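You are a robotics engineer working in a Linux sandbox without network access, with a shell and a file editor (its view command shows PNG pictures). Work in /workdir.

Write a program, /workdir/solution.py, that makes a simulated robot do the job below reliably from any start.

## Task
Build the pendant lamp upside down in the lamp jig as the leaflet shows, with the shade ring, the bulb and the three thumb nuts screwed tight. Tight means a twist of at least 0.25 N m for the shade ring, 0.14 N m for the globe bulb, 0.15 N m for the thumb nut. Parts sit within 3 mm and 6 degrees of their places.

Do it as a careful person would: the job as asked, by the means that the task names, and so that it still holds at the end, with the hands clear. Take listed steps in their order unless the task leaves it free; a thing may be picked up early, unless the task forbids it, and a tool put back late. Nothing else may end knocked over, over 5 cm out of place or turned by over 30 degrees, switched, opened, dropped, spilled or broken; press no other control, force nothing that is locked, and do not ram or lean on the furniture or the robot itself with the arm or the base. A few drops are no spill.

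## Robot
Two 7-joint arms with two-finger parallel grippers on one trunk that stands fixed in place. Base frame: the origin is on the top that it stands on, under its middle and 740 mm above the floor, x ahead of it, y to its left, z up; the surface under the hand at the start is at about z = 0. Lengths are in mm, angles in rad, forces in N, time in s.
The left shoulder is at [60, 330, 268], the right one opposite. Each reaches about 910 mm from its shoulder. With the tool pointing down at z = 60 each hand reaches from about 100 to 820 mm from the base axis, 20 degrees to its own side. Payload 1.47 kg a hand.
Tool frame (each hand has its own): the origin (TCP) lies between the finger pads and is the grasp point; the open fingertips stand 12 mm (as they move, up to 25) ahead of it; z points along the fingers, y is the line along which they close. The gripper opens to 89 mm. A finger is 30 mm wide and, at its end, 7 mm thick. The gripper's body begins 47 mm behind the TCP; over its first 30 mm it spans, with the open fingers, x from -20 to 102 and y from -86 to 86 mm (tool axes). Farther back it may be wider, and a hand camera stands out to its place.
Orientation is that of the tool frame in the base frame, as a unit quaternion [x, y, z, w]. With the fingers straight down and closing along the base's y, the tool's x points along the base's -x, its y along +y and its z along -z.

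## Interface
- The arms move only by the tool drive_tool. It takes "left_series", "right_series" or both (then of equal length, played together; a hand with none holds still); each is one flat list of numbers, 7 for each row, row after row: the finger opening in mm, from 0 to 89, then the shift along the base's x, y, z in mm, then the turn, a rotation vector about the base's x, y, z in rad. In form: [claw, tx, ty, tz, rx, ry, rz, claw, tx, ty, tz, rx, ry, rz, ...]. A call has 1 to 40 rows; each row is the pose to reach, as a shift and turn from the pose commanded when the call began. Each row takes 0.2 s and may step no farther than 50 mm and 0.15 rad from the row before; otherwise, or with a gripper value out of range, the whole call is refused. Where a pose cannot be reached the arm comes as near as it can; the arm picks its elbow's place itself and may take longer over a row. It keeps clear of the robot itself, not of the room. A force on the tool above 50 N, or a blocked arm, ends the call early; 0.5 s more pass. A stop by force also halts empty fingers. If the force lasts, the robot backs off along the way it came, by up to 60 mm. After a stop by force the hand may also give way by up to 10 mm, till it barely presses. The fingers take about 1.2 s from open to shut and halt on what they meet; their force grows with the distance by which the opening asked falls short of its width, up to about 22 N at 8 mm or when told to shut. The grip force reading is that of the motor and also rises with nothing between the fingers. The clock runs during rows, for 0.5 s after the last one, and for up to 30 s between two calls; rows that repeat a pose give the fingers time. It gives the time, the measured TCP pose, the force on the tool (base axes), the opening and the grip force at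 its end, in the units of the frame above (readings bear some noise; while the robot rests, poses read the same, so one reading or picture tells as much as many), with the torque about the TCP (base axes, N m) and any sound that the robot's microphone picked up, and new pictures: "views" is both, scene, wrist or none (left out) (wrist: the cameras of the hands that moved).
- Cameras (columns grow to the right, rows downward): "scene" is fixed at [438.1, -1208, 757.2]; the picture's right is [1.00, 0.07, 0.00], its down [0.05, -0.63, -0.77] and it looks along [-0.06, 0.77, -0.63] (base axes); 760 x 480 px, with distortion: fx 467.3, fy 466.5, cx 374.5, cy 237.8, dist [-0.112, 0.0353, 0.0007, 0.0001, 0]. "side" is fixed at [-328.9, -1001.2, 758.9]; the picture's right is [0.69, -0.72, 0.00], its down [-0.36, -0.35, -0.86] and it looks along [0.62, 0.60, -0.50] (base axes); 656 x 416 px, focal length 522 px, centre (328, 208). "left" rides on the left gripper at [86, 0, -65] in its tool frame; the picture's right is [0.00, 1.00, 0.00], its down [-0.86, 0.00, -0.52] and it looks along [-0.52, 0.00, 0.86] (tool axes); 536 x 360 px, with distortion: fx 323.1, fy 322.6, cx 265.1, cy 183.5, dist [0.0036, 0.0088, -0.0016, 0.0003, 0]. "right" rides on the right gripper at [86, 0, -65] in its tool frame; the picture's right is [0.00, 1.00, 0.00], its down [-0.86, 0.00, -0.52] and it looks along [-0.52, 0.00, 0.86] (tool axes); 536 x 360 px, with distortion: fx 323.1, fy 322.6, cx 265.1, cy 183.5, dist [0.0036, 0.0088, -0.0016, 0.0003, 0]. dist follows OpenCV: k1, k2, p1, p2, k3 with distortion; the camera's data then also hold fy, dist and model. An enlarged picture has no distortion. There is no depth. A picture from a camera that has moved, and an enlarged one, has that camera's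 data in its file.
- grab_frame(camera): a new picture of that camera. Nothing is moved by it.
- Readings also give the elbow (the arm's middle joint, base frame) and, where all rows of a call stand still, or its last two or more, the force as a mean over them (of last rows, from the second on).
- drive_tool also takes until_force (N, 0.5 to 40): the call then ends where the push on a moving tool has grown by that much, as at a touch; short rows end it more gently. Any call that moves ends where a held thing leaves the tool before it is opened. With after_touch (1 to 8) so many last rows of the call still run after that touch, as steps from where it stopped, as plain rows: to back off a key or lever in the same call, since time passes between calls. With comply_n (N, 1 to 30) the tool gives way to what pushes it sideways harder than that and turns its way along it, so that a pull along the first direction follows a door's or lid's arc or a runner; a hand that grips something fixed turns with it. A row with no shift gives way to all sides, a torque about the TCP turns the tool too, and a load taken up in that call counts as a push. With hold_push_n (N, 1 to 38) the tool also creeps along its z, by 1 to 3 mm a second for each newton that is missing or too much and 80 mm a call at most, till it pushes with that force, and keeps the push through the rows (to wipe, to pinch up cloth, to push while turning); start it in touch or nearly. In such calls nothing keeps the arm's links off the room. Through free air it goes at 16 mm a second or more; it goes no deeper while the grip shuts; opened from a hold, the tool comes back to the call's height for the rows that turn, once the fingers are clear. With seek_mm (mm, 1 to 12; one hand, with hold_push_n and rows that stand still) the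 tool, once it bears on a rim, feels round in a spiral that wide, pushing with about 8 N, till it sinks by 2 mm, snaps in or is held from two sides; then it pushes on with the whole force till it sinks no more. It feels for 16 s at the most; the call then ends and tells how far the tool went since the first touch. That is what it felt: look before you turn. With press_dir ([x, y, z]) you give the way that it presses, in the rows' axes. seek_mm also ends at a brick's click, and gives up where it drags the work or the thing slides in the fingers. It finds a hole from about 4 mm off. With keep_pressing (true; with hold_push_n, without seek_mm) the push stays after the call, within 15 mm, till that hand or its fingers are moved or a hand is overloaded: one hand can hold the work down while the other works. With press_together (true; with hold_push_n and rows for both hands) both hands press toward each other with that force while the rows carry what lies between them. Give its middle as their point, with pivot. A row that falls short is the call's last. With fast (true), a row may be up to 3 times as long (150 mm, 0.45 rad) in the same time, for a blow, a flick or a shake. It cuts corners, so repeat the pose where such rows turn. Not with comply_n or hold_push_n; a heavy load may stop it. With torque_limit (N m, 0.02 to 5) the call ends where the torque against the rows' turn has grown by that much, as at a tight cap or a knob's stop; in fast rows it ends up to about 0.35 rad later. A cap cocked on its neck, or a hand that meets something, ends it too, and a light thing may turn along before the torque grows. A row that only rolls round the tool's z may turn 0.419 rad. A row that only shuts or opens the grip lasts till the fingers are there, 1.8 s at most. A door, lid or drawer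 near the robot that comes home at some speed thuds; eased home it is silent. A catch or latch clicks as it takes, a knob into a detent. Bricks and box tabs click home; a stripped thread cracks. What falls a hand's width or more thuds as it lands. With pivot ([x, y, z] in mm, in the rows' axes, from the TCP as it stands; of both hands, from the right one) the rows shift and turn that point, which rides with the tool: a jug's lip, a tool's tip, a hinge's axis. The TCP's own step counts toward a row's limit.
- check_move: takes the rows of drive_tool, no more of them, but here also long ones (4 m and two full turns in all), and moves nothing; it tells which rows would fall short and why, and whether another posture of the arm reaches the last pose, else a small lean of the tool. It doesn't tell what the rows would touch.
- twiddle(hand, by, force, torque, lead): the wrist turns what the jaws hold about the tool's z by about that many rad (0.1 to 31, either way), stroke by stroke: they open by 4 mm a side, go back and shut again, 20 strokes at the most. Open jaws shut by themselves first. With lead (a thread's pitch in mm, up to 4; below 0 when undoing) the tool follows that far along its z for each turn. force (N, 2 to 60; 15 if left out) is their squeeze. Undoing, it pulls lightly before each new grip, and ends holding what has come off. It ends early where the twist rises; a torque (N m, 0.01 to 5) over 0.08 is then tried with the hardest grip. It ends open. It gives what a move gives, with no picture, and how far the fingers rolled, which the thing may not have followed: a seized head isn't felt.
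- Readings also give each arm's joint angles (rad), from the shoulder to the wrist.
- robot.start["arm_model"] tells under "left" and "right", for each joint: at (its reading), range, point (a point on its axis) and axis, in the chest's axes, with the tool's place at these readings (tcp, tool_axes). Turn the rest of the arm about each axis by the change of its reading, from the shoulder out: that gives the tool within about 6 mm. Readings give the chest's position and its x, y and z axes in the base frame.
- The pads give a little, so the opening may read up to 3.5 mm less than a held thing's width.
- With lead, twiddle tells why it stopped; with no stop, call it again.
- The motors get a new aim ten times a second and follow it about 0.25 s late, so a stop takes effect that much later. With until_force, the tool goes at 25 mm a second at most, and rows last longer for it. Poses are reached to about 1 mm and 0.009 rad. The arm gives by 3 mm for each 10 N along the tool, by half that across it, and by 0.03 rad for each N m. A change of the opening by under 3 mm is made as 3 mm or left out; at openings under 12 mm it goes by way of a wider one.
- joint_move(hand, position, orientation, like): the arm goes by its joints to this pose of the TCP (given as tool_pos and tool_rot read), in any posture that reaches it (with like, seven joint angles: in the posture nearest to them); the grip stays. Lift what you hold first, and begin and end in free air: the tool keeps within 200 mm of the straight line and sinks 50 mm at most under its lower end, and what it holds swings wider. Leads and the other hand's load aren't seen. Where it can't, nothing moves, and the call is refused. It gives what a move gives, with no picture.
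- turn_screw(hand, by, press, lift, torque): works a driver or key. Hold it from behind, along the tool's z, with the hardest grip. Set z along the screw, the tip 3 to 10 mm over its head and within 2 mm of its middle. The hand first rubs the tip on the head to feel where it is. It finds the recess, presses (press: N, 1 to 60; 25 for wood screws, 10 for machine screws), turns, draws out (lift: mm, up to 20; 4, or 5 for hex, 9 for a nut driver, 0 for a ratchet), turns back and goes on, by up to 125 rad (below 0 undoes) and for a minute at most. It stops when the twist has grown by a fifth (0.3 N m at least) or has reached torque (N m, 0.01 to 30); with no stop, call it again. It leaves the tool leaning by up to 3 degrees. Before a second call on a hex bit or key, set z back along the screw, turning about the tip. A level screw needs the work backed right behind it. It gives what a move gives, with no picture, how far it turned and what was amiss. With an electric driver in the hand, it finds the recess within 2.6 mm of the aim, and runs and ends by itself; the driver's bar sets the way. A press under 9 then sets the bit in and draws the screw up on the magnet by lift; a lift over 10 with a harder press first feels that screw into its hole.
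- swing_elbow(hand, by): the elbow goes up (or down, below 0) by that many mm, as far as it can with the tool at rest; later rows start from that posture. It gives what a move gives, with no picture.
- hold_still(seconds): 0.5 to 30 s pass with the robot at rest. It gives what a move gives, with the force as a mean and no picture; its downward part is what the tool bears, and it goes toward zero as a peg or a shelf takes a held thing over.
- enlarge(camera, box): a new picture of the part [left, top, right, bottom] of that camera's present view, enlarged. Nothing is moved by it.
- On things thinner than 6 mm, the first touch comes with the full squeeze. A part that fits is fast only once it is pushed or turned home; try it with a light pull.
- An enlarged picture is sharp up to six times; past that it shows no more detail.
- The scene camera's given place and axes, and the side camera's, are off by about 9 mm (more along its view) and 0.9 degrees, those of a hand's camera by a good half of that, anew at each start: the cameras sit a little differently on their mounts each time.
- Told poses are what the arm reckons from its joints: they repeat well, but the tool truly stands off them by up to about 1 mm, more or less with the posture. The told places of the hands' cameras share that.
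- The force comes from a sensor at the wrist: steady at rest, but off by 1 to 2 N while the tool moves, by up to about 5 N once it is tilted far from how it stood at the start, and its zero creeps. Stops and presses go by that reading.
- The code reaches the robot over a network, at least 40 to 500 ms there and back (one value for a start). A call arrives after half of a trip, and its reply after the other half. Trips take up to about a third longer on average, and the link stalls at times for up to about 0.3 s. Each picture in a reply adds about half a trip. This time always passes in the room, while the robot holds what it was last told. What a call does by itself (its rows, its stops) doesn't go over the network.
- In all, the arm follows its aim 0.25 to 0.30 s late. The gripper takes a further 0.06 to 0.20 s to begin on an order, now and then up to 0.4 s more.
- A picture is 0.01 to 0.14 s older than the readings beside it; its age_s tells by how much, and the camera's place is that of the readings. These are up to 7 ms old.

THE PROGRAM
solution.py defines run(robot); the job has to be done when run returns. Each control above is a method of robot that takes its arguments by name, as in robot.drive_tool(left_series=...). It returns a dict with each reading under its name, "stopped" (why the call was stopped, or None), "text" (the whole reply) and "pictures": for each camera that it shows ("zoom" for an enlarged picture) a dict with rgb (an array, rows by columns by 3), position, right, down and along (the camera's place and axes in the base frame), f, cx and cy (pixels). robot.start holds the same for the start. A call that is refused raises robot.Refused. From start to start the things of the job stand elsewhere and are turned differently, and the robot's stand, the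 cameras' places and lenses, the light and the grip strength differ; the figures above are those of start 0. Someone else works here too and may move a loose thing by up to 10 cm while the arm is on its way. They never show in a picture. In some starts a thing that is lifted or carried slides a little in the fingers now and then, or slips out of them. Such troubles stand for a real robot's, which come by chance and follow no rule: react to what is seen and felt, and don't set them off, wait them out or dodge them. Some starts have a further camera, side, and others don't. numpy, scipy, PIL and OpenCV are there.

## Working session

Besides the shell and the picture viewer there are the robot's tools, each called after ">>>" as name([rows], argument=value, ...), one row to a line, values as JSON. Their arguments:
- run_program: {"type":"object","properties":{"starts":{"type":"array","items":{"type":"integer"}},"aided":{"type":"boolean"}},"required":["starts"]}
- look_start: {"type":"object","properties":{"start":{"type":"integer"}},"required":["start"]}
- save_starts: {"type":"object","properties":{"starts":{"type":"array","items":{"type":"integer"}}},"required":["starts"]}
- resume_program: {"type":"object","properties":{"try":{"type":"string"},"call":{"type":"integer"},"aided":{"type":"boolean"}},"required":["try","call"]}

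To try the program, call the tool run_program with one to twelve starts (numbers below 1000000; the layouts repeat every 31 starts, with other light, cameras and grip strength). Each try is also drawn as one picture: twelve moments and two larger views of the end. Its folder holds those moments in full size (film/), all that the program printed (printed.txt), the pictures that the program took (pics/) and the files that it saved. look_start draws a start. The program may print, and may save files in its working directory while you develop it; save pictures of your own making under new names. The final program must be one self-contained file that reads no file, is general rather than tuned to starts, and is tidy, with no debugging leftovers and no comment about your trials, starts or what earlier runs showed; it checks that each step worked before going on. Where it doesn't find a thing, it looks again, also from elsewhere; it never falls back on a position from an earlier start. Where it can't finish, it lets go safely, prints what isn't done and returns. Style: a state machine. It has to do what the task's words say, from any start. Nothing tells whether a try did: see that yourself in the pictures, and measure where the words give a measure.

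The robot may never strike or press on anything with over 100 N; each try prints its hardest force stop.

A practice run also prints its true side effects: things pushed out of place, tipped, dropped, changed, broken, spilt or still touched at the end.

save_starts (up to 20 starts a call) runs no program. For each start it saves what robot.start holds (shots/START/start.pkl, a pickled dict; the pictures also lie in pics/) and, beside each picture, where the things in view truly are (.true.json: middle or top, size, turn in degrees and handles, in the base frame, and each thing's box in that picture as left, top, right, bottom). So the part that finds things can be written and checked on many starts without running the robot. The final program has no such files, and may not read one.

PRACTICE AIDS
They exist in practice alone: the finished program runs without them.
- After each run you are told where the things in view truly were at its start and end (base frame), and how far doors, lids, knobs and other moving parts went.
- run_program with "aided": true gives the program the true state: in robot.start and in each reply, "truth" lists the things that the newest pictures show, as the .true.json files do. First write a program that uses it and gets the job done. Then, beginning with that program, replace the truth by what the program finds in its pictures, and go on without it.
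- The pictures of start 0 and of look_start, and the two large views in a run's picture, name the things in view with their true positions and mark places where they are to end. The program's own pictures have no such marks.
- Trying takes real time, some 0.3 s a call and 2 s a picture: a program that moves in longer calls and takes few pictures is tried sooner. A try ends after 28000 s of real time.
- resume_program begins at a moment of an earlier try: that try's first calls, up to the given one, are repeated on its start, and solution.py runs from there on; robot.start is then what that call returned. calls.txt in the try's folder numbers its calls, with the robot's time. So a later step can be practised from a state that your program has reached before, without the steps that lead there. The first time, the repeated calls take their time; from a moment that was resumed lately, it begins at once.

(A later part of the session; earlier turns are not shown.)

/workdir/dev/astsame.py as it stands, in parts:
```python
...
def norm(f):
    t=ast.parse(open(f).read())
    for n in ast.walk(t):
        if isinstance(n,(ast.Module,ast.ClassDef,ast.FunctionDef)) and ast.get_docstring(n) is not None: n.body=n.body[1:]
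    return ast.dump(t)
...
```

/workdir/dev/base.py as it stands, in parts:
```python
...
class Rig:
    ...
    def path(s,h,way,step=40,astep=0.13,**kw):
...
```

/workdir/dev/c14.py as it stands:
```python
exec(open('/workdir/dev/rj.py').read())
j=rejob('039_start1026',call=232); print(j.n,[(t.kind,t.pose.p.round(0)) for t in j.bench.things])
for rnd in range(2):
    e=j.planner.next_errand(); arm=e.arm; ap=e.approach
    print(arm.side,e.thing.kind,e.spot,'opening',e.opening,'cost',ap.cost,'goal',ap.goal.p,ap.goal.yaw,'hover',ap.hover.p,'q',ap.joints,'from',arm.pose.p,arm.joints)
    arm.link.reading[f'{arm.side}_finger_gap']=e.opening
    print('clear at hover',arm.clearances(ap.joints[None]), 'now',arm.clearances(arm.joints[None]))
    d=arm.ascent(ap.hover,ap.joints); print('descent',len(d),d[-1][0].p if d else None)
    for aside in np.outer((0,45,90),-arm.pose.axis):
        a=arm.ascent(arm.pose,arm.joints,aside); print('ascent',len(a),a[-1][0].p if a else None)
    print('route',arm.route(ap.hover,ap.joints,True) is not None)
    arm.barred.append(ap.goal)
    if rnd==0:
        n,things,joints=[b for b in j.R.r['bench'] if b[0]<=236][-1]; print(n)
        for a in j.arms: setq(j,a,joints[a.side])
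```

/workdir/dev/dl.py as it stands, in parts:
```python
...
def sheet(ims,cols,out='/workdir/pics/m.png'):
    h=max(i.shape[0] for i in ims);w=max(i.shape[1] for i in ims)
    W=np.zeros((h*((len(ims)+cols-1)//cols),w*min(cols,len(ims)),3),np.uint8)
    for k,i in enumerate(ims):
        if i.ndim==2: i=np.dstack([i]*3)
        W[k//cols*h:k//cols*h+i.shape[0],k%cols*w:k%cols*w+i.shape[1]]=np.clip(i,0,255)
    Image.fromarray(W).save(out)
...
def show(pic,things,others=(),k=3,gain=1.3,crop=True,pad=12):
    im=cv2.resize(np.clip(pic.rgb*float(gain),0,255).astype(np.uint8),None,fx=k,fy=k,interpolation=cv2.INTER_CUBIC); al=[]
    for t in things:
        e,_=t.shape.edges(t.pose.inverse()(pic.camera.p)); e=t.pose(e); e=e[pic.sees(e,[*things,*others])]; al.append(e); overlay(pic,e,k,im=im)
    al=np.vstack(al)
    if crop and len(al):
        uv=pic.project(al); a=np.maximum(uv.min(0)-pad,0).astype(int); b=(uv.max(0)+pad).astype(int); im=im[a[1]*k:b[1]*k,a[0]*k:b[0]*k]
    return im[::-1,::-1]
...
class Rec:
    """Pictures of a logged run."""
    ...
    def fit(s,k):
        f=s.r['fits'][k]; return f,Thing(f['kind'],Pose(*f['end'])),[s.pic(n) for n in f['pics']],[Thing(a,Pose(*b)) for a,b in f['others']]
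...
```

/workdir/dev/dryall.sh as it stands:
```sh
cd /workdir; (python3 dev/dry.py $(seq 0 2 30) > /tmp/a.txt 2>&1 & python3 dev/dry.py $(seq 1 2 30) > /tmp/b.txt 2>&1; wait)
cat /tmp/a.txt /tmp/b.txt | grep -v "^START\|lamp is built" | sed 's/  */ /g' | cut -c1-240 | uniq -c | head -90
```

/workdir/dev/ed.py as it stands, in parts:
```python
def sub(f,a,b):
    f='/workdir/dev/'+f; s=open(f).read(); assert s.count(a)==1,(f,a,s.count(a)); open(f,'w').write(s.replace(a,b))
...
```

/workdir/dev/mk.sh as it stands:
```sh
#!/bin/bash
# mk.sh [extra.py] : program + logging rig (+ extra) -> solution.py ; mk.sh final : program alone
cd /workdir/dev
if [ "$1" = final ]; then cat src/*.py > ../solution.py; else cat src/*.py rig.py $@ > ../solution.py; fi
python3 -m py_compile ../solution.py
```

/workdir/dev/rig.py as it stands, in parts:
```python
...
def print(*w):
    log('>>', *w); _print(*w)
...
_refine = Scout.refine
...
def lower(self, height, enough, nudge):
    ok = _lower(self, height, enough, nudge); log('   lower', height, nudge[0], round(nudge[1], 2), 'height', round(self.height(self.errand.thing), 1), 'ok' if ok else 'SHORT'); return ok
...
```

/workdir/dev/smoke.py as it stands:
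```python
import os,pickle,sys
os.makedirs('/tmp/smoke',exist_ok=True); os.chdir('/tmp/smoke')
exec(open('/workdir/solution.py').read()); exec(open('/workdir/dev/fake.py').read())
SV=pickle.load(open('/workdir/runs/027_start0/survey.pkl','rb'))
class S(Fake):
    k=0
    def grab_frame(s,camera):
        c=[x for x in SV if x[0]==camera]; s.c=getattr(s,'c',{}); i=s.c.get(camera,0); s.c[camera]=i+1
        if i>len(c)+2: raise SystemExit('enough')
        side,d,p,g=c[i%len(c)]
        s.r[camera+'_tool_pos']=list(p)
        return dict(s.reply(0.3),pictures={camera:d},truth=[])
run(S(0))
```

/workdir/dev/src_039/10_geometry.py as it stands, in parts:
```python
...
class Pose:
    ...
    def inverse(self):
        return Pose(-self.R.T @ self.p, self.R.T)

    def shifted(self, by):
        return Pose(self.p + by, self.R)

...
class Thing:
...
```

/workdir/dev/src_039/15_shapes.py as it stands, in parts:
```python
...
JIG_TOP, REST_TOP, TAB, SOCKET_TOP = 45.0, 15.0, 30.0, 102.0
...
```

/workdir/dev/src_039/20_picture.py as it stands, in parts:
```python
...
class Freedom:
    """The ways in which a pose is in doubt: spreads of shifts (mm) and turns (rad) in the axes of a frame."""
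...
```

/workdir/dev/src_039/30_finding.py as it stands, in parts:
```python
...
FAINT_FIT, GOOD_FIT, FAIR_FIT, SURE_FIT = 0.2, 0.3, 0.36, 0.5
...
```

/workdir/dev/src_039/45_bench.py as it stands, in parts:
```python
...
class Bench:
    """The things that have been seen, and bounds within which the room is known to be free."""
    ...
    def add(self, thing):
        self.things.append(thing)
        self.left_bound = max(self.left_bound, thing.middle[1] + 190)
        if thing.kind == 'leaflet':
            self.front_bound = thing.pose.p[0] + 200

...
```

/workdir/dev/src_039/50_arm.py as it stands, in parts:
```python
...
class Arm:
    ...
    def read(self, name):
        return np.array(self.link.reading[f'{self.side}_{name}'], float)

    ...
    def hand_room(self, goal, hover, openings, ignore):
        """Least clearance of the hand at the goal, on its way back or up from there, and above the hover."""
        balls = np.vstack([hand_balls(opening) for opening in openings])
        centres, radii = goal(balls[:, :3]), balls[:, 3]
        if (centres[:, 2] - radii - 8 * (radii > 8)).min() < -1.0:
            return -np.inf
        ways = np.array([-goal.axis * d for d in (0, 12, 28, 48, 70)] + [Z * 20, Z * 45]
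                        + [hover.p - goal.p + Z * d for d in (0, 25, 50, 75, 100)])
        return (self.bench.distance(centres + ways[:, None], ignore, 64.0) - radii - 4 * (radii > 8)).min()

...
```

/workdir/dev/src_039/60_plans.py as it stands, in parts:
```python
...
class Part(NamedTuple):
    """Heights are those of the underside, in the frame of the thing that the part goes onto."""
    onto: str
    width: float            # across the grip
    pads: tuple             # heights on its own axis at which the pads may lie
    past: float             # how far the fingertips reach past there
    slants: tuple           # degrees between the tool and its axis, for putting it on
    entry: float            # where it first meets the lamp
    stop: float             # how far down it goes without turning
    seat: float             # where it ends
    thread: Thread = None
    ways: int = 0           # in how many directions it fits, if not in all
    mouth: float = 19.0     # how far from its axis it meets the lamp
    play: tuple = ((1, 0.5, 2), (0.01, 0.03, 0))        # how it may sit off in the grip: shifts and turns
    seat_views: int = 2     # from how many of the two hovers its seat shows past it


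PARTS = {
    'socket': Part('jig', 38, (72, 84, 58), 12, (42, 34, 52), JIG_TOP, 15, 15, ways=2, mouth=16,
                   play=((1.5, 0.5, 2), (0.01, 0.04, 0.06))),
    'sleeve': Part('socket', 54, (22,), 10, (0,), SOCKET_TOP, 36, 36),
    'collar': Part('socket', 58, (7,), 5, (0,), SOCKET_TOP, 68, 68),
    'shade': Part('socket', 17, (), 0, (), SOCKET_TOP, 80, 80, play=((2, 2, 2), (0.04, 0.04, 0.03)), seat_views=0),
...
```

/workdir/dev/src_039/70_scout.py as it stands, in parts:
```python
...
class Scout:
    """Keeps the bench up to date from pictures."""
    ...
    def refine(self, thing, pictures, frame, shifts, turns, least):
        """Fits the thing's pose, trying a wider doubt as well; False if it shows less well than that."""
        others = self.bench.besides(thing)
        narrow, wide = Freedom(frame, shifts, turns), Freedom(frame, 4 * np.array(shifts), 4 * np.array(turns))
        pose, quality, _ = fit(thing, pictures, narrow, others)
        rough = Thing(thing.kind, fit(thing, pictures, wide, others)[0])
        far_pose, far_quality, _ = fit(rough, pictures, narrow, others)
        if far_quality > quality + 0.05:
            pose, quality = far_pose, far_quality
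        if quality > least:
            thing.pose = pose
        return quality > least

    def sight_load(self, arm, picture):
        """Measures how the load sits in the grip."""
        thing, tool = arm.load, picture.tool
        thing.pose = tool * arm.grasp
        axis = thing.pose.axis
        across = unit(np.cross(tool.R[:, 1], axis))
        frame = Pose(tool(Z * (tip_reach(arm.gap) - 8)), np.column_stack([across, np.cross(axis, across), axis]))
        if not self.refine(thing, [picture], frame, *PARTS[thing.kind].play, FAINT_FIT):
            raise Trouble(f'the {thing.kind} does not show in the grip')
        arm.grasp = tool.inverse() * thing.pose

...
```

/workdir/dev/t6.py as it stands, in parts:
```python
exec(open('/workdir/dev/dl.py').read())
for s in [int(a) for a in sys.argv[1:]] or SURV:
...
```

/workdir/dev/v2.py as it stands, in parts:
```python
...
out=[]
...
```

```bash
cd /workdir; cat dev/rig.py | head -120; python3 - <<'E'
import pickle
r=pickle.load(open('/workdir/runs/039_start1030/rec.pkl','rb')); print([(f['state'],f['kind'],f['q']) for f in r['fits'][:8]])
E
```

```text
# ---- development rig
import pickle, time
np.set_printoptions(precision=1, suppress=True, linewidth=200)
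LOGF = open('log.txt', 'w')
T0 = time.time()
_print = print
def log(*w):
    _print(*w, file=LOGF, flush=True)
def print(*w):
    log('>>', *w); _print(*w)
NAMES = {'lamp socket': 'socket', 'neck sleeve': 'sleeve', 'brass collar': 'collar', 'dome shade': 'shade', 'heat washer': 'washer', 'wire guard': 'guard', 'shade ring': 'ring', 'globe bulb': 'bulb', 'thumb nut': 'nut', 'socket block': 'block', 'washer rest': 'rest', 'lamp leaflet': 'leaflet'}
REC = {'pics': {}, 'fits': [], 'eyes': {}, 'bench': []}
G = {'n': 0, 'truth': [], 'time': 0}
def flat(p): return (p.p.copy(), p.R.copy())
_call = Link.call
def _logged(self, control, **a):
    r = _call(self, control, **a)
    if 'text' not in r:
        log('  REFUSED', control, a.get('hand'), np.array(a.get('position', [])), r['stopped'][:200]); return r
    G['n'] += 1; G['time'] = r.get('time', G['time'])
    if control == 'grab_frame':
        G['truth'] = r.get('truth') or []; G['data'] = {k: v for k, v in r['pictures'][a['camera']].items() if k != 'rgb'}
    elif 'left_tool_pos' in r:
        h = a.get('hand') or ('left' if 'left_series' in a else 'right')
        extra = ' / '.join(l for l in r['text'].split('\n') if not l.startswith(('left_', 'right_', 'chest', 'time', 'stops so far', 'hardest', 'truth')) and 'joints allow' not in l)
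        extra = extra.replace('the force on the tool changed by as much as was asked; the commanded pose now lies on the row\'s line, as far along as the tool got', 'TOUCH')
        log(f"  #{G['n']} {r['time']} {control[:5]}{'F' if 'until_force' in a else ''} {h[0]} p{r[h+'_tool_pos']} F{r[h+'_force']} M{r[h+'_moment']} g{r[h+'_finger_gap']}".replace(', ', ','), extra[:260])
    return r
Link.call = _logged
_look = Arm.look
def look(self):
    p = _look(self); p.n = G['n']; REC['pics'][p.n] = (self.side, G['data'], self.pose.p, self.gap, G['truth']); return p
Arm.look = look
def centre(t):
    return t.pose((10 * (t.kind == 'guard'), 0, t.shape.hull[:, 2].max() / 2))
def versus(t):
    c = centre(t); ts = [x for x in G['truth'] if NAMES.get(x['name']) == t.kind]
    if not ts: return ''
    x = min(ts, key=lambda x: np.linalg.norm(c - x['centre']))
    if t.kind == 'guard': c = t.pose((0, 0, 34.5)) + 10 * heading(np.radians(x['yaw'] + 90))
    per = {'socket': 180, 'shade': 120, 'guard': 120}.get(t.kind)
    ye = f" yawerr {wrap(np.degrees(t.pose.yaw) - x['yaw'] - (90 if per == 120 else 0), per):.0f}" if per and x['tilt'] < 20 else ''
    return f"ERR {c - x['centre']}{ye} truetilt {x['tilt']}"
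def tell(t): return f'{t.kind} {t.pose.p} tilt {np.degrees(t.pose.tilt):.1f} {versus(t)}'
_fit = fit
def fit(*a):
    r = _fit(*a); G.setdefault('q', []).append((round(r[1], 2), r[2])); return r
_refine = Scout.refine
def refine(self, thing, pictures, frame, shifts, turns, least):
    G['q'] = []; others = self.bench.besides(thing); before = thing.pose; ok = _refine(self, thing, pictures, frame, shifts, turns, least)
    REC['fits'].append(dict(state=G.get('state'), kind=thing.kind, start=flat(before), end=flat(thing.pose), pics=[p.n for p in pictures], frame=flat(frame), shifts=shifts, turns=turns, others=[(o.kind, flat(o.pose)) for o in others], q=G['q']))
    log(f'   fit{len(REC["fits"]) - 1}@{pictures[-1].n}', G['q'][0], G['q'][-1][0], 'moved', thing.pose(before.inverse()(frame.p)) - frame.p, tell(thing), '' if ok else 'FAILED'); return ok
Scout.refine = refine
_sight = Scout.sight
def sight(self, thing, pictures, reach):
    G['q'] = []; before = thing.middle; ok = _sight(self, thing, pictures, reach)
    log(f'   sight@{pictures[-1].n}', reach, G['q'][:3], 'moved', thing.middle - before, tell(thing), '' if ok else 'FAILED'); return ok
Scout.sight = sight
_seat = Scout.sight_seat
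def sight_seat(self, thing, pictures):
    G['q'] = []; self.planner.square_up(); base = self.bench.one(PARTS[thing.kind].onto); before = self.planner.place(thing, PARTS[thing.kind].entry).p
    start = flat(base.pose); _seat(self, thing, pictures)
    REC.setdefault('seats', []).append(dict(state=G.get('state'), kind=thing.kind, start=start, end=flat(base.pose), pics=[p.n for p in pictures], things=[(o.kind, flat(o.pose), o is thing) for o in self.bench.things], place=flat(self.planner.place(thing, 0))))
    log(f'   seat{len(REC["seats"]) - 1}@{pictures[-1].n}', G['q'], 'moved', self.planner.place(thing, PARTS[thing.kind].entry).p - before, tell(base), f'yaw {np.degrees(base.pose.yaw):.1f}')
Scout.sight_seat = sight_seat
_lower = Job.lower
def lower(self, height, enough, nudge):
    ok = _lower(self, height, enough, nudge); log('   lower', height, nudge[0], round(nudge[1], 2), 'height', round(self.height(self.errand.thing), 1), 'ok' if ok else 'SHORT'); return ok
Job.lower = lower
def _state(name):
    f = getattr(Job, name)
    def g(self):
        e = self.errand; G['state'] = name
        log(f"{name.upper()} t={G['time']} real={time.time() - T0:.0f}", f'{e.arm.side} {e.thing.kind} spot={e.spot and e.spot.p}' if e and name == 'approach' else '')
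        if name in ('plan', 'finish'):
            REC['eyes'] = {a.side: (flat(a.eye.mount), a.eye.table) for a in self.arms}
            REC['bench'].append((G['n'], [(t.kind, flat(t.pose), t in self.planner.mounted) for t in self.bench.things], {a.side: a.joints for a in self.arms}))
            pickle.dump(REC, open('rec.pkl', 'wb'))
        r = f(self)
        if name in ('survey', 'search'): log('   have', [(t.kind, *t.middle[:2].round().astype(int).tolist()) for t in self.bench.things], 'missing', self.scout.missing)
        if name in ('check', 'insert') and e.thing in self.bench.things and e.thing not in self.planner.mounted[:-1]: log('   height', e.thing.kind, round(self.height(e.thing), 1))
        return r
    setattr(Job, name, g)
for _s in State:
    if _s is not State.DONE: _state(_s.name.lower())
_run = run
def run(robot):
    try: _run(robot)
    except Exception:
        import traceback; log(traceback.format_exc()); raise
    finally: pickle.dump(REC, open('rec.pkl', 'wb'))
[('align', 'socket', [(0.07, 256), (0.25, 245), (0.28, 249), (0.21, 114), (0.21, 114), (0.16, 125), (0.14, 125), (0.14, 125), (0.18, 177), (0.13, 125), (0.13, 125), (0.13, 125), (0.18, 143)]), ('align', 'socket', [(0.32, 337), (0.38, 220), (0.39, 225), (0.26, 100), (0.26, 115), (0.24, 149), (0.24, 149), (0.24, 149), (0.13, 62), (0.18, 149), (0.22, 137), (0.22, 137), (0.25, 128)]), ('align', 'socket', [(0.39, 225), (0.39, 226), (0.38, 252)]), ('align', 'socket', [(0.64, 259), (0.64, 259), (0.64, 259), (0.64, 100), (0.64, 100), (0.64, 100), (0.16, 54), (0.18, 52), (0.25, 111), (0.33, 100), (0.33, 100), (0.36, 82), (0.64, 100)]), ('align', 'socket', [(0.64, 260), (0.64, 259), (0.64, 259), (0.64, 100), (0.64, 100), (0.64, 100), (0.16, 54), (0.24, 52), (0.24, 111), (0.32, 100), (0.33, 100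), (0.4, 99), (0.64, 100)]), ('align', 'socket', [(0.64, 260), (0.64, 260), (0.64, 260)]), ('align', 'socket', [(0.57, 259), (0.57, 260), (0.57, 259)]), ('align', 'socket', [(0.65, 259), (0.65, 258), (0.65, 259)])]
```

```bash
cd /workdir; cat > dev/s2.py <<'E'
exec(open('/workdir/dev/dl.py').read())
from collections import defaultdict
Q=defaultdict(list)
for d in sorted(glob.glob('/workdir/runs/03[679]_*')):
    r=pickle.load(open(d+'/rec.pkl','rb'))
    for k,f in enumerate(r['fits']):
        if f['state'] in('align','insert'):
            fp=np.array(f['frame'][0]); mv=np.linalg.norm(Pose(*f['end'])(Pose(*f['start']).inverse()(fp))-fp); q=max(f['q'][0][0],f['q'][2][0])
            Q[f['kind']].append((q,mv,os.path.basename(d).replace('_start',':'),k))
for kind,v in Q.items():
    q=np.array([x[0] for x in v]); print(kind,len(v),np.percentile(q,[0,2,10,50,90]).round(2),'\n   low:',[(round(a,2),round(float(b),1),c,k) for a,b,c,k in sorted(v)[:4]],'\n   moved:',[(round(a,2),round(float(b),1),c,k) for a,b,c,k in sorted(v,key=lambda x:-x[1])[:5]])
E
python3 dev/s2.py
```

```text
socket 270 [0.28 0.43 0.51 0.56 0.64] 
   low: [(0.28, 20.7, '039:1030', 0), (0.35, 0.3, '039:1036', 0), (0.39, 0.5, '039:1030', 2), (0.39, 15.7, '039:1030', 1)] 
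   moved: [(0.28, 20.7, '039:1030', 0), (0.39, 15.7, '039:1030', 1), (0.64, 3.6, '037:1031', 3), (0.57, 3.1, '039:1030', 6), (0.53, 2.6, '039:1034', 3)]
sleeve 174 [0.36 0.41 0.44 0.51 0.57] 
   low: [(0.36, 1.6, '037:1028', 14), (0.39, 1.6, '039:1053', 11), (0.39, 2.0, '039:1036', 15), (0.41, 0.1, '039:1029', 11)] 
   moved: [(0.44, 3.3, '036:40', 14), (0.44, 2.7, '036:44', 11), (0.48, 2.7, '039:1030', 14), (0.42, 2.5, '037:1048', 15), (0.46, 2.4, '039:1049', 8)]
collar 194 [0.33 0.47 0.51 0.56 0.61] 
   low: [(0.33, 3.5, '036:27', 16), (0.44, 0.2, '036:27', 19), (0.46, 0.7, '036:35', 13), (0.47, 0.2, '036:27', 18)] 
   moved: [(0.47, 4.2, '036:27', 17), (0.33, 3.5, '036:27', 16), (0.55, 1.6, '037:1028', 16), (0.62, 1.5, '037:1045', 16), (0.57, 1.3, '037:1028', 19)]
shade 144 [0.39 0.4  0.43 0.51 0.56] 
   low: [(0.39, 2.9, '039:1032', 18), (0.39, 3.0, '036:22', 26), (0.39, 3.6, '036:27', 21), (0.4, 0.9, '039:1053', 23)] 
   moved: [(0.54, 14.5, '036:28', 18), (0.58, 5.5, '036:21', 18), (0.51, 4.4, '037:1024', 18), (0.47, 4.0, '036:57', 18), (0.46, 3.8, '039:1049', 19)]
washer 136 [0.5  0.53 0.54 0.58 0.62] 
   low: [(0.5, 0.4, '036:27', 29), (0.51, 0.9, '036:27', 28), (0.53, 0.2, '036:27', 27), (0.53, 0.3, '039:1053', 28)] 
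   moved: [(0.56, 2.3, '039:1034', 23), (0.54, 1.8, '036:20', 27), (0.57, 1.8, '037:1028', 26), (0.54, 1.8, '039:1036', 27), (0.58, 1.7, '039:1052', 23)]
ring 187 [0.25 0.29 0.32 0.41 0.5 ] 
   low: [(0.25, 1.8, '036:27', 31), (0.27, 0.2, '036:27', 41), (0.27, 0.7, '036:27', 51), (0.28, 1.2, '037:1042', 28)] 
   moved: [(0.33, 1.9, '039:1049', 29), (0.25, 1.8, '036:27', 31), (0.36, 1.5, '037:1028', 31), (0.31, 1.5, '039:1033', 32), (0.44, 1.4, '037:1028', 34)]
bulb 137 [0.22 0.25 0.28 0.34 0.42] 
   low: [(0.22, 0.3, '036:18', 45), (0.24, 0.3, '036:29', 46), (0.24, 0.3, '037:1028', 41), (0.25, 0.1, '039:1053', 40)] 
   moved: [(0.4, 5.9, '036:20', 43), (0.31, 5.5, '037:1040', 52), (0.3, 4.7, '039:1034', 35), (0.27, 4.6, '036:18', 44), (0.3, 3.9, '039:1049', 37)]
guard 136 [0.49 0.5  0.53 0.57 0.61] 
   low: [(0.49, 0.2, '037:1042', 42), (0.49, 1.5, '036:18', 51), (0.5, 0.2, '037:1042', 43), (0.5, 0.5, '039:1039', 51)] 
   moved: [(0.54, 7.2, '037:1040', 59), (0.49, 1.5, '036:18', 51), (0.54, 1.1, '039:1029', 45), (0.53, 1.0, '036:29', 53), (0.55, 1.0, '036:28', 43)]
nut 421 [0.56 0.59 0.61 0.66 0.69] 
   low: [(0.56, 0.6, '036:18', 67), (0.57, 0.2, '036:18', 68), (0.58, 0.0, '036:18', 66), (0.58, 0.1, '037:1028', 73)] 
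   moved: [(0.62, 2.4, '037:1044', 59), (0.65, 2.1, '037:1040', 85), (0.64, 2.0, '039:1029', 68), (0.61, 1.9, '039:1034', 48), (0.6, 1.9, '039:1049', 68)]
```

```bash
cd /workdir; python3 - <<'E'
exec(open('/workdir/dev/ed.py').read())
sub('src/70_scout.py','''    def refine(self, thing, pictures, frame, shifts, turns, least):
        """Fits the thing's pose, trying a wider doubt as well; False if it shows less well than that."""
''','''    def refine(self, thing, pictures, frame, shifts, turns, least, drops=()):
        """Fits the thing's pose, trying a wider doubt as well and, till it shows surely, places so much lower.
        False if it shows less well than the least that is asked."""
''')
sub('src/70_scout.py','''        rough = Thing(thing.kind, fit(thing, pictures, wide, others)[0])
        far_pose, far_quality, _ = fit(rough, pictures, narrow, others)
        if far_quality > quality + 0.05:
            pose, quality = far_pose, far_quality
''','''        for drop in (0, *drops):
            rough = Thing(thing.kind, thing.pose.shifted(-drop * Z))
            rough.pose = fit(rough, pictures, wide, others)[0]
            far_pose, far_quality, _ = fit(rough, pictures, narrow, others)
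            if far_quality > quality + 0.05:
                pose, quality = far_pose, far_quality
            if quality > SURE_FIT:
                break
''')
sub('src/70_scout.py','''        thing, tool = arm.load, picture.tool
        thing.pose = tool * arm.grasp
''','''        thing, part, tool = arm.load, PARTS[arm.load.kind], picture.tool
        thing.pose = tool * arm.grasp
''')
sub('src/70_scout.py','''frame, *PARTS[thing.kind].play, FAINT_FIT):''','''frame, *part.play, FAINT_FIT, part.slides):''')
sub('src/60_plans.py','''    seat_views: int = 2 ''','''    slides: tuple = ()      # how far down it may slide and yet be held
    seat_views: int = 2 ''')
sub('src/60_plans.py','''                   play=((1.5, 0.5, 2), (0.01, 0.04, 0.06))),
    'sleeve': Part('socket', 54, (22,), 10, (0,), SOCKET_TOP, 36, 36),''','''                   play=((1.5, 0.5, 2), (0.01, 0.04, 0.06)), slides=(16, 32)),
    'sleeve': Part('socket', 54, (22,), 10, (0,), SOCKET_TOP, 36, 36, slides=(14,)),''')
sub('src/50_arm.py','''for d in (0, 25, 50, 75, 100)])''','''for d in np.linspace(0, 100, 9)])''')
sub('rig.py','''def refine(self, thing, pictures, frame, shifts, turns, least):''','''def refine(self, thing, pictures, frame, shifts, turns, least, drops=()):''')
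sub('rig.py','''_refine(self, thing, pictures, frame, shifts, turns, least)''','''_refine(self, thing, pictures, frame, shifts, turns, least, drops)''')
E
cat > dev/c15.py <<'E'
# replay in-grip fits of sockets and sleeves with the slides; also from made-up slid starts
exec(open('/workdir/dev/dl.py').read())
for d in sorted(glob.glob('/workdir/runs/03[79]_*'))[int(sys.argv[1])::2]:
    R=Rec(os.path.basename(d)); out=[]; first=set()
    for k,f in enumerate(R.r['fits']):
        if f['state'] in('align','insert') and f['kind'] in('socket','sleeve'):
            q=max(f['q'][0][0],f['q'][2][0]); made=f['kind'] not in first; first.add(f['kind'])
            if q>0.51 and not made: continue
            _,t,P,o=R.fit(k); b=Bench(); b.things=o; sc=Scout(b,None); fp=np.array(f['frame'][0])
            for up in ((0,)+((10,20,30,38) if f['kind']=='socket' else (9,17)) if made else (0,)):
                t=Thing(f['kind'],Pose(*f['start']).shifted(up*Z))
                sc.refine(t,P,Pose(*f['frame']),f['shifts'],f['turns'],FAINT_FIT,PARTS[t.kind].slides)
                e=np.linalg.norm(t.pose(Pose(*f['end']).inverse()(fp))-fp)
                if e>(2.5 if up else 0.3): out.append((k,f['kind'],up,round(float(e),1)))
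    print(os.path.basename(d),out,flush=True)
E
(python3 dev/c15.py 0 > /tmp/a.txt 2>&1 & python3 dev/c15.py 1 > /tmp/b.txt 2>&1; wait); cat /tmp/a.txt /tmp/b.txt; python3 dev/c14.py | cut -c1-220 | tail -n +2
```

```text
037_start1023 []
037_start1025 []
037_start1031 [(8, 'sleeve', 17, 7.1)]
037_start1038 []
037_start1042 []
037_start1045 []
039_start1026 []
039_start1029 []
039_start1032 []
039_start1034 []
039_start1039 []
039_start1052 []
037_start1024 []
037_start1028 []
037_start1035 []
037_start1040 []
037_start1044 []
037_start1048 []
039_start1027 []
039_start1030 [(0, 'socket', 0, 56.8), (0, 'socket', 10, 57.1), (0, 'socket', 20, 56.7), (0, 'socket', 30, 10.4), (0, 'socket', 38, 10.4)]
039_start1033 []
039_start1036 []
039_start1049 []
039_start1053 []
left washer None opening 64 cost 5.476861384537726 goal [329.88  37.09  35.58] 2.8797932657906435 hover [329.88  37.09 115.58] q [ 0.83 -0.06  0.    2.46 -0.    0.74 -2.58] from [ 405.89 -130.6   278.55] [ 0.92  0.35  0.
clear at hover (array([17.83]), array([45.])) now (array([84.]), array([45.]))
descent 21 [329.88  37.09 415.58]
ascent 10 [ 405.89 -130.6   413.55]
ascent 7 [ 405.87 -130.58  413.55]
ascent 4 [ 405.85 -130.57  413.55]
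route True
235
right washer None opening 64 cost 5.511594829416553 goal [329.88  37.09  35.58] 2.8797932657906435 hover [329.88  37.09 115.58] q [ 1.24  0.12 -0.3   2.26  0.05  0.77 -1.98] from [ 276.49 -666.97  369.49] [-0.96 -0.25 -0
clear at hover (array([17.83]), array([45.])) now (array([84.]), array([45.]))
descent 21 [329.88  37.09 415.58]
ascent 4 [ 276.49 -666.97  414.49]
ascent 1 [ 276.45 -667.08  414.49]
ascent 1 [ 276.4  -667.2   459.49]
route True
```

```bash
cd /workdir; python3 - <<'E'
exec(open('/workdir/dev/dl.py').read())
A=Rec('039_start1030'); f,t,P,o=A.fit(0); b=Bench(); b.things=o; sc=Scout(b,None)
t=Thing('socket',Pose(*f['start'])); sc.refine(t,P,Pose(*f['frame']),f['shifts'],f['turns'],FAINT_FIT,PARTS[t.kind].slides)
print(t.pose.p-f['start'][0],np.degrees(t.pose.tilt),fit(t,P,Freedom(t.pose,(.3,.3,.3)),o)[1:])
sheet([show(P[0],[t],k=3,gain=0.8)],1)
E
nohup bash dev/dryall.sh > /tmp/dry.txt 2>&1 &
```

```text
[ -0.33  -0.78 -36.61] 1.1217222882267714 (0.5469164848327637, 328)
```

View /workdir/pics/m.png

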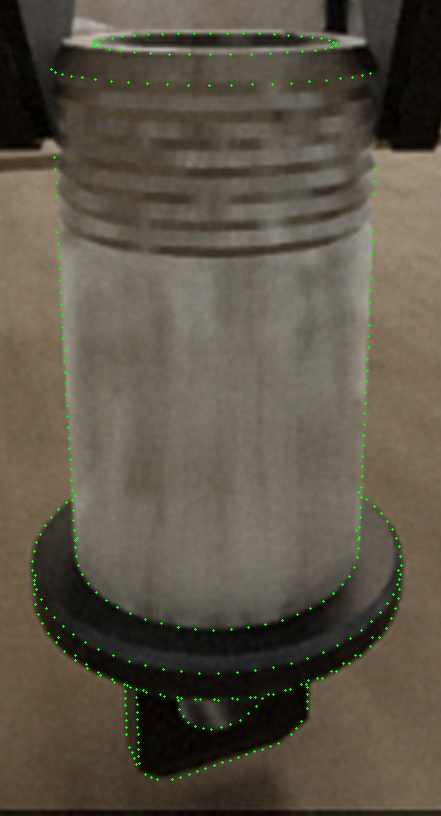

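```bash
cd /workdir; cat dev/src/10_geometry.py | sed -n 1,112p; cat dev/src/15_shapes.py
```

```text
"""Builds the pendant lamp upside down in its jig.

The hands' cameras survey the bench, and models of the things are fitted to the edges in their pictures. A state
machine (Job) then takes the parts in the leaflet's order: it clears away what the growing lamp would cover, fetches
the part, measures it in the grip, lowers it by feel, looks at how it sits and, if it has a thread, screws it tight.
"""
from collections import Counter, defaultdict
from contextlib import contextmanager, suppress
from enum import Enum, auto
from functools import cache, cached_property
from itertools import chain, islice, product
from typing import NamedTuple

import cv2
import numpy as np
from scipy import ndimage
from scipy.optimize import least_squares
from scipy.spatial.transform import Rotation

cv2.setNumThreads(1)

# ---------------------------------------------------------------------------
# Geometry (mm, rad)
# ---------------------------------------------------------------------------

X, Y, Z = np.eye(3)
DOWN = np.diag([-1.0, 1.0, -1.0])


def unit(v):
    v = np.asarray(v, float)
    return v / np.maximum(np.linalg.norm(v, axis=-1, keepdims=True), 1e-12)


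def turn(vector):
    return Rotation.from_rotvec(vector).as_matrix()


def turn_vector(matrix):
    return Rotation.from_matrix(matrix).as_rotvec()


def swing(a, b):
    """The smallest rotation that takes direction a to direction b."""
    return turn(unit(np.cross(a, b) + 1e-9 * X) * angle_between(a, b))


def angle_between(a, b):
    return float(np.arccos(np.clip(unit(a) @ unit(b), -1, 1)))


def wrap(angle, period=2 * np.pi):
    return (angle + period / 2) % period - period / 2


def heading(angle):
    angle = np.asarray(angle, float)
    return np.stack([np.cos(angle), np.sin(angle), 0 * angle], -1)


def flat_distance(a, b):
    return float(np.hypot(a[0] - b[0], a[1] - b[1]))


class Pose:
    def __init__(self, p=(0, 0, 0), R=np.eye(3)):
        self.p, self.R = np.array(p, float), np.array(R, float)

    def __mul__(self, other):
        return Pose(self.R @ other.p + self.p, self.R @ other.R)

    def __call__(self, points):
        return np.asarray(points, float) @ self.R.T + self.p

    def inverse(self):
        return Pose(-self.R.T @ self.p, self.R.T)

    def shifted(self, by):
        return Pose(self.p + by, self.R)

    def turned(self, rotation, about=None):
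        about = self.p if about is None else about
        return Pose(about + rotation @ (self.p - about), rotation @ self.R)

    @property
    def axis(self):
        return self.R[:, 2]

    @property
    def yaw(self):
        return float(np.arctan2(self.R[1, 0], self.R[0, 0]))

    @property
    def tilt(self):
        return angle_between(self.axis, Z)


def upright(p, yaw=0.0):
    return Pose(p, turn(Z * yaw))


def tool_down(p, yaw):
    return Pose(p, turn(Z * yaw) @ DOWN)


# ---------------------------------------------------------------------------
# Solids: each gives a signed distance and the edges that an eye may see
# ---------------------------------------------------------------------------

NOTHING = np.zeros((0, 3))




# ---------------------------------------------------------------------------
# The things on the bench; each frame sits on the axis, at the underside
# ---------------------------------------------------------------------------

def tube(inner, outer, height, bevel=0.8, foot=0.9, at=(0, 0, 0)):
    """Its outer wall begins at the height of the foot."""
    outside = [(outer, foot), (outer, height - bevel)]
    rims = outside + [(outer - bevel, height), (inner + bevel, height), (inner, height - bevel), (inner, min(foot, 2))]
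    return Lathe([(inner + bevel, 0), (outer - foot, 0)] + rims, rims, [outside] * (height > 8), at)


JIG_TOP, REST_TOP, TAB, SOCKET_TOP = 45.0, 15.0, 30.0, 102.0
SHADE_RIM, STUD_CIRCLE, STUD_TOP = 80.0, 110.0, 94.0
GLOBE, GLOBE_RADIUS = 60.0, 24.0
KNOB_FOOT, KNOB_TOP = 52.0, 69.0
STUDS = STUD_CIRCLE * heading(around(3))
LEAFLET_FACE = Pose(R=turn(Y * np.radians(35)))

BOWL = [(41 + 58.5 * np.sin(a), 80 - 80 * np.cos(a)) for a in np.linspace(0, 1.533, 16)]
NECK = [(4, 0), (10, 3.5), (13, 6.7), (13, 22), (13.3, 23), (14.1, 28), (15.8, 35), (18.8, 43), (21, 48)]
KNURL = [(6.4, 0), (6.4, 5.2), (11.1, 5.3), (11.2, 15.2), (10.45, 16), (3.8, 16), (3, 15.2)]
ARCH = np.linspace(0.14, np.pi / 2, 22)[:, None]

SHAPES = {
    'jig': Shape(Slab((-45, -40, 0), (45, 40, JIG_TOP), 'top'), Slab((-60, -11, 0), (60, 11, 6)),
                 Slab((-13.8, -3.7, 20), (13.8, 3.7, JIG_TOP), 'top', solid=False)),
    'block': Shape(Slab((-75, -35, 0), (75, 35, 38), 'top')),
    'rest': Shape(Slab((-37.5, -37.5, 0), (37.5, 37.5, 3), 'top'),
                  *(Slab((12 * side, -37.5, 0), (20 * side, 37.5, REST_TOP), 'top') for side in (1, -1))),
    'leaflet': Shape(Slab((0, -210, 0), (120, 210, 322), pose=LEAFLET_FACE),
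                     *(Wire(LEAFLET_FACE(np.linspace(a, b, 40)), 0) for a, b in (
                         ((0, -210, 2), (0, 210, 2)), ((0, -210, 2), (0, -210, 200)), ((0, 210, 2), (0, 210, 200)))),
                     margin=6),
    'socket': Shape(Lathe([(0, TAB), (23.6, TAB), (24.8, 31), (24.8, 34.7), (23.6, 36), (19.1, 36), (19.1, 99.7),
                           (17.5, SOCKET_TOP), (13.9, SOCKET_TOP), (13.9, 79.5), (0, 79.5)],
                          [(19, 99.6), (13.9, SOCKET_TOP), (13.9, 79.5), (5.1, 79.5), (24.8, 34.7), (24.8, 31),
                           (19.1, 36), (23.6, TAB)],
                          [[(19.1, 37), (19.1, 81)], [(18.9, 84), (18.9, 99)]]),
                    Plate([(-13.05, TAB), (-13.05, 3.5), (-9.6, 0), (9.6, 0), (13.05, 3.5), (13.05, TAB)],
                          5.8, (13.4, 7.1))),
    'sleeve': Shape(tube(19.45, 27.05, 32, 0.6)),
    'collar': Shape(tube(19.5, 29, 12)),
    'washer': Shape(tube(19.4, 27.9, 3.6, 0.1, 1.8)),
    'ring': Shape(tube(19.3, 28.4, 14)),
    'nut': Shape(Lathe([(3, 0)] + KNURL, [(3.3, 0)] + KNURL, [KNURL[:2], KNURL[2:4]])),
    'bulb': Shape(Ball((0, 0, GLOBE), GLOBE_RADIUS),
                  Lathe([(0, 0)] + NECK + [(0, 48)], [(13, 6.7), (13.3, 22.8)], [NECK])),
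    'shade': Shape(Lathe([(19.7, 0)] + BOWL + [(120, 77), (120, 80), (98, 80)]
                         + [(r - 1.5, z + 2 - z / 40) for r, z in BOWL[::-1]] + [(19.7, 2)],
                         [(98, 80), (120, 80), (19.7, 2)], [BOWL]),
                   *(Lathe([(0, 80), (3, 80), (3, 93), (2, STUD_TOP), (0, STUD_TOP)],
                           [(2.8, 93.3)], [[(3, 81), (3, 93)]], at) for at in STUDS)),
    'stud': Shape(Lathe([(0, 0), (11, 0), (11, 3), (3, 3), (3, 13), (2, 14), (0, 14)],
                        [(11, 2.5), (2.8, 13.3), (2, 14)], [[(3, 4), (3, 13)]])),
    'guard': Shape(Lathe([(0, 46), (60, 36), (92, 0), (100, 0), (90, 26), (62, 44), (0, 55)], opaque=False),
                   Lathe([(0, KNOB_FOOT), (12, KNOB_FOOT), (12, 68), (11, KNOB_TOP), (0, KNOB_TOP)],
                         [(12, 68), (11, KNOB_TOP)], [[(12, 55), (12, 68)]]),
                   Lathe([(96.4, 2), (98.2, 0.2), (100, 2), (98.2, 3.8)]),
                   Wire(98.2 * heading(np.linspace(0, 2 * np.pi, 91)) + 2 * Z, 1.95),
                   *(Wire(98.2 * np.sin(ARCH) * heading(a + np.pi / 6) + (2 + 50 * np.cos(ARCH)) * Z, 1.45)
                     for a in around(6)),
                   *(tube(3.6, 11, 3, 0.7, 0.7, at) for at in STUDS)),
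}
```

```bash
sleep 570; cat /tmp/dry.txt; grep -c built /tmp/a.txt /tmp/b.txt
```

```text
/tmp/a.txt:12
/tmp/b.txt:11
```

```bash
while pgrep -f dry.py >/dev/null; do sleep 5; done; cut -c1-110 /tmp/dry.txt; grep -c "lamp is built" /tmp/a.txt /tmp/b.txt
```

```text
      1 0 errands 16 sim 852 cpu 58 via [1] barred [0, 0]
      1 NOROUTE left shade [463. 194. 109.]->[431. -33. 241.] q0 [ 0.57 0.02 0.02 2.52 -1.18 0.77 -2.47] q1 [ 
      1 2 errands 17 sim 851 cpu 69 via [2] barred [0, 0]
      1 4 errands 17 sim 887 cpu 51 via [2] barred [0, 0]
      1 6 errands 16 sim 854 cpu 37 via [2] barred [0, 0]
      1 8 errands 17 sim 856 cpu 33 via [3] barred [0, 0]
      1 NOROUTE left shade [414. 161. 109.]->[431. -33. 241.] q0 [ 0.77 0.03 0.01 2.49 -0.96 0.96 -2.36] q1 [ 
      1 10 errands 18 sim 904 cpu 46 via [4] barred [0, 0]
      1 12 errands 15 sim 816 cpu 33 via [4] barred [0, 0]
      1 14 errands 15 sim 815 cpu 41 via [4] barred [0, 0]
      1 16 errands 17 sim 883 cpu 49 via [4] barred [0, 0]
      1 18 errands 15 sim 810 cpu 44 via [4] barred [0, 0]
      1 20 errands 18 sim 883 cpu 48 via [4] barred [0, 0]
      1 22 errands 18 sim 883 cpu 53 via [4] barred [0, 0]
      1 24 errands 14 sim 786 cpu 43 via [4] barred [0, 0]
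      1 26 errands 16 sim 841 cpu 48 via [4] barred [0, 0]
      1 28 errands 16 sim 827 cpu 46 via [4] barred [0, 0]
      1 30 errands 18 sim 896 cpu 40 via [4] barred [0, 0]
      1 NOROUTE left shade [450. 211. 109.]->[431. -33. 241.] q0 [ 0.59 0.04 0.02 2.49 -1.04 0.9 -2.4 ] q1 [ 0
      1 1 errands 17 sim 854 cpu 61 via [1] barred [0, 0]
      1 3 errands 17 sim 863 cpu 61 via [1] barred [0, 0]
      1 5 errands 17 sim 854 cpu 45 via [1] barred [0, 0]
      1 7 errands 18 sim 899 cpu 47 via [1] barred [0, 0]
      1 NOROUTE left shade [397. 177. 109.]->[431. -33. 241.] q0 [ 0.74 -0.11 0.02 2.65 -1.1 0.85 -2.41] q1 [ 
      1 9 errands 17 sim 877 cpu 69 via [2] barred [0, 0]
      1 11 errands 16 sim 836 cpu 44 via [2] barred [0, 0]
      1 13 errands 15 sim 813 cpu 42 via [2] barred [0, 0]
      1 15 errands 15 sim 814 cpu 32 via [2] barred [0, 0]
      1 17 errands 15 sim 805 cpu 38 via [2] barred [0, 0]
      1 19 errands 18 sim 900 cpu 56 via [2] barred [0, 0]
      1 21 errands 17 sim 859 cpu 41 via [2] barred [0, 0]
      1 23 errands 16 sim 837 cpu 46 via [2] barred [0, 0]
      1 25 errands 15 sim 828 cpu 33 via [2] barred [0, 0]
      1 27 errands 16 sim 833 cpu 42 via [2] barred [0, 0]
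      1 29 errands 16 sim 830 cpu 37 via [3] barred [0, 0]
/tmp/a.txt:16
/tmp/b.txt:15
```

```bash
cd /workdir; dev/mk.sh; timeout 200 python3 dev/smoke.py 2>&1 | tail -3; cp -r dev/src dev/src_040
```

```text
GRIP: the fingers have missed the socket
enough
```

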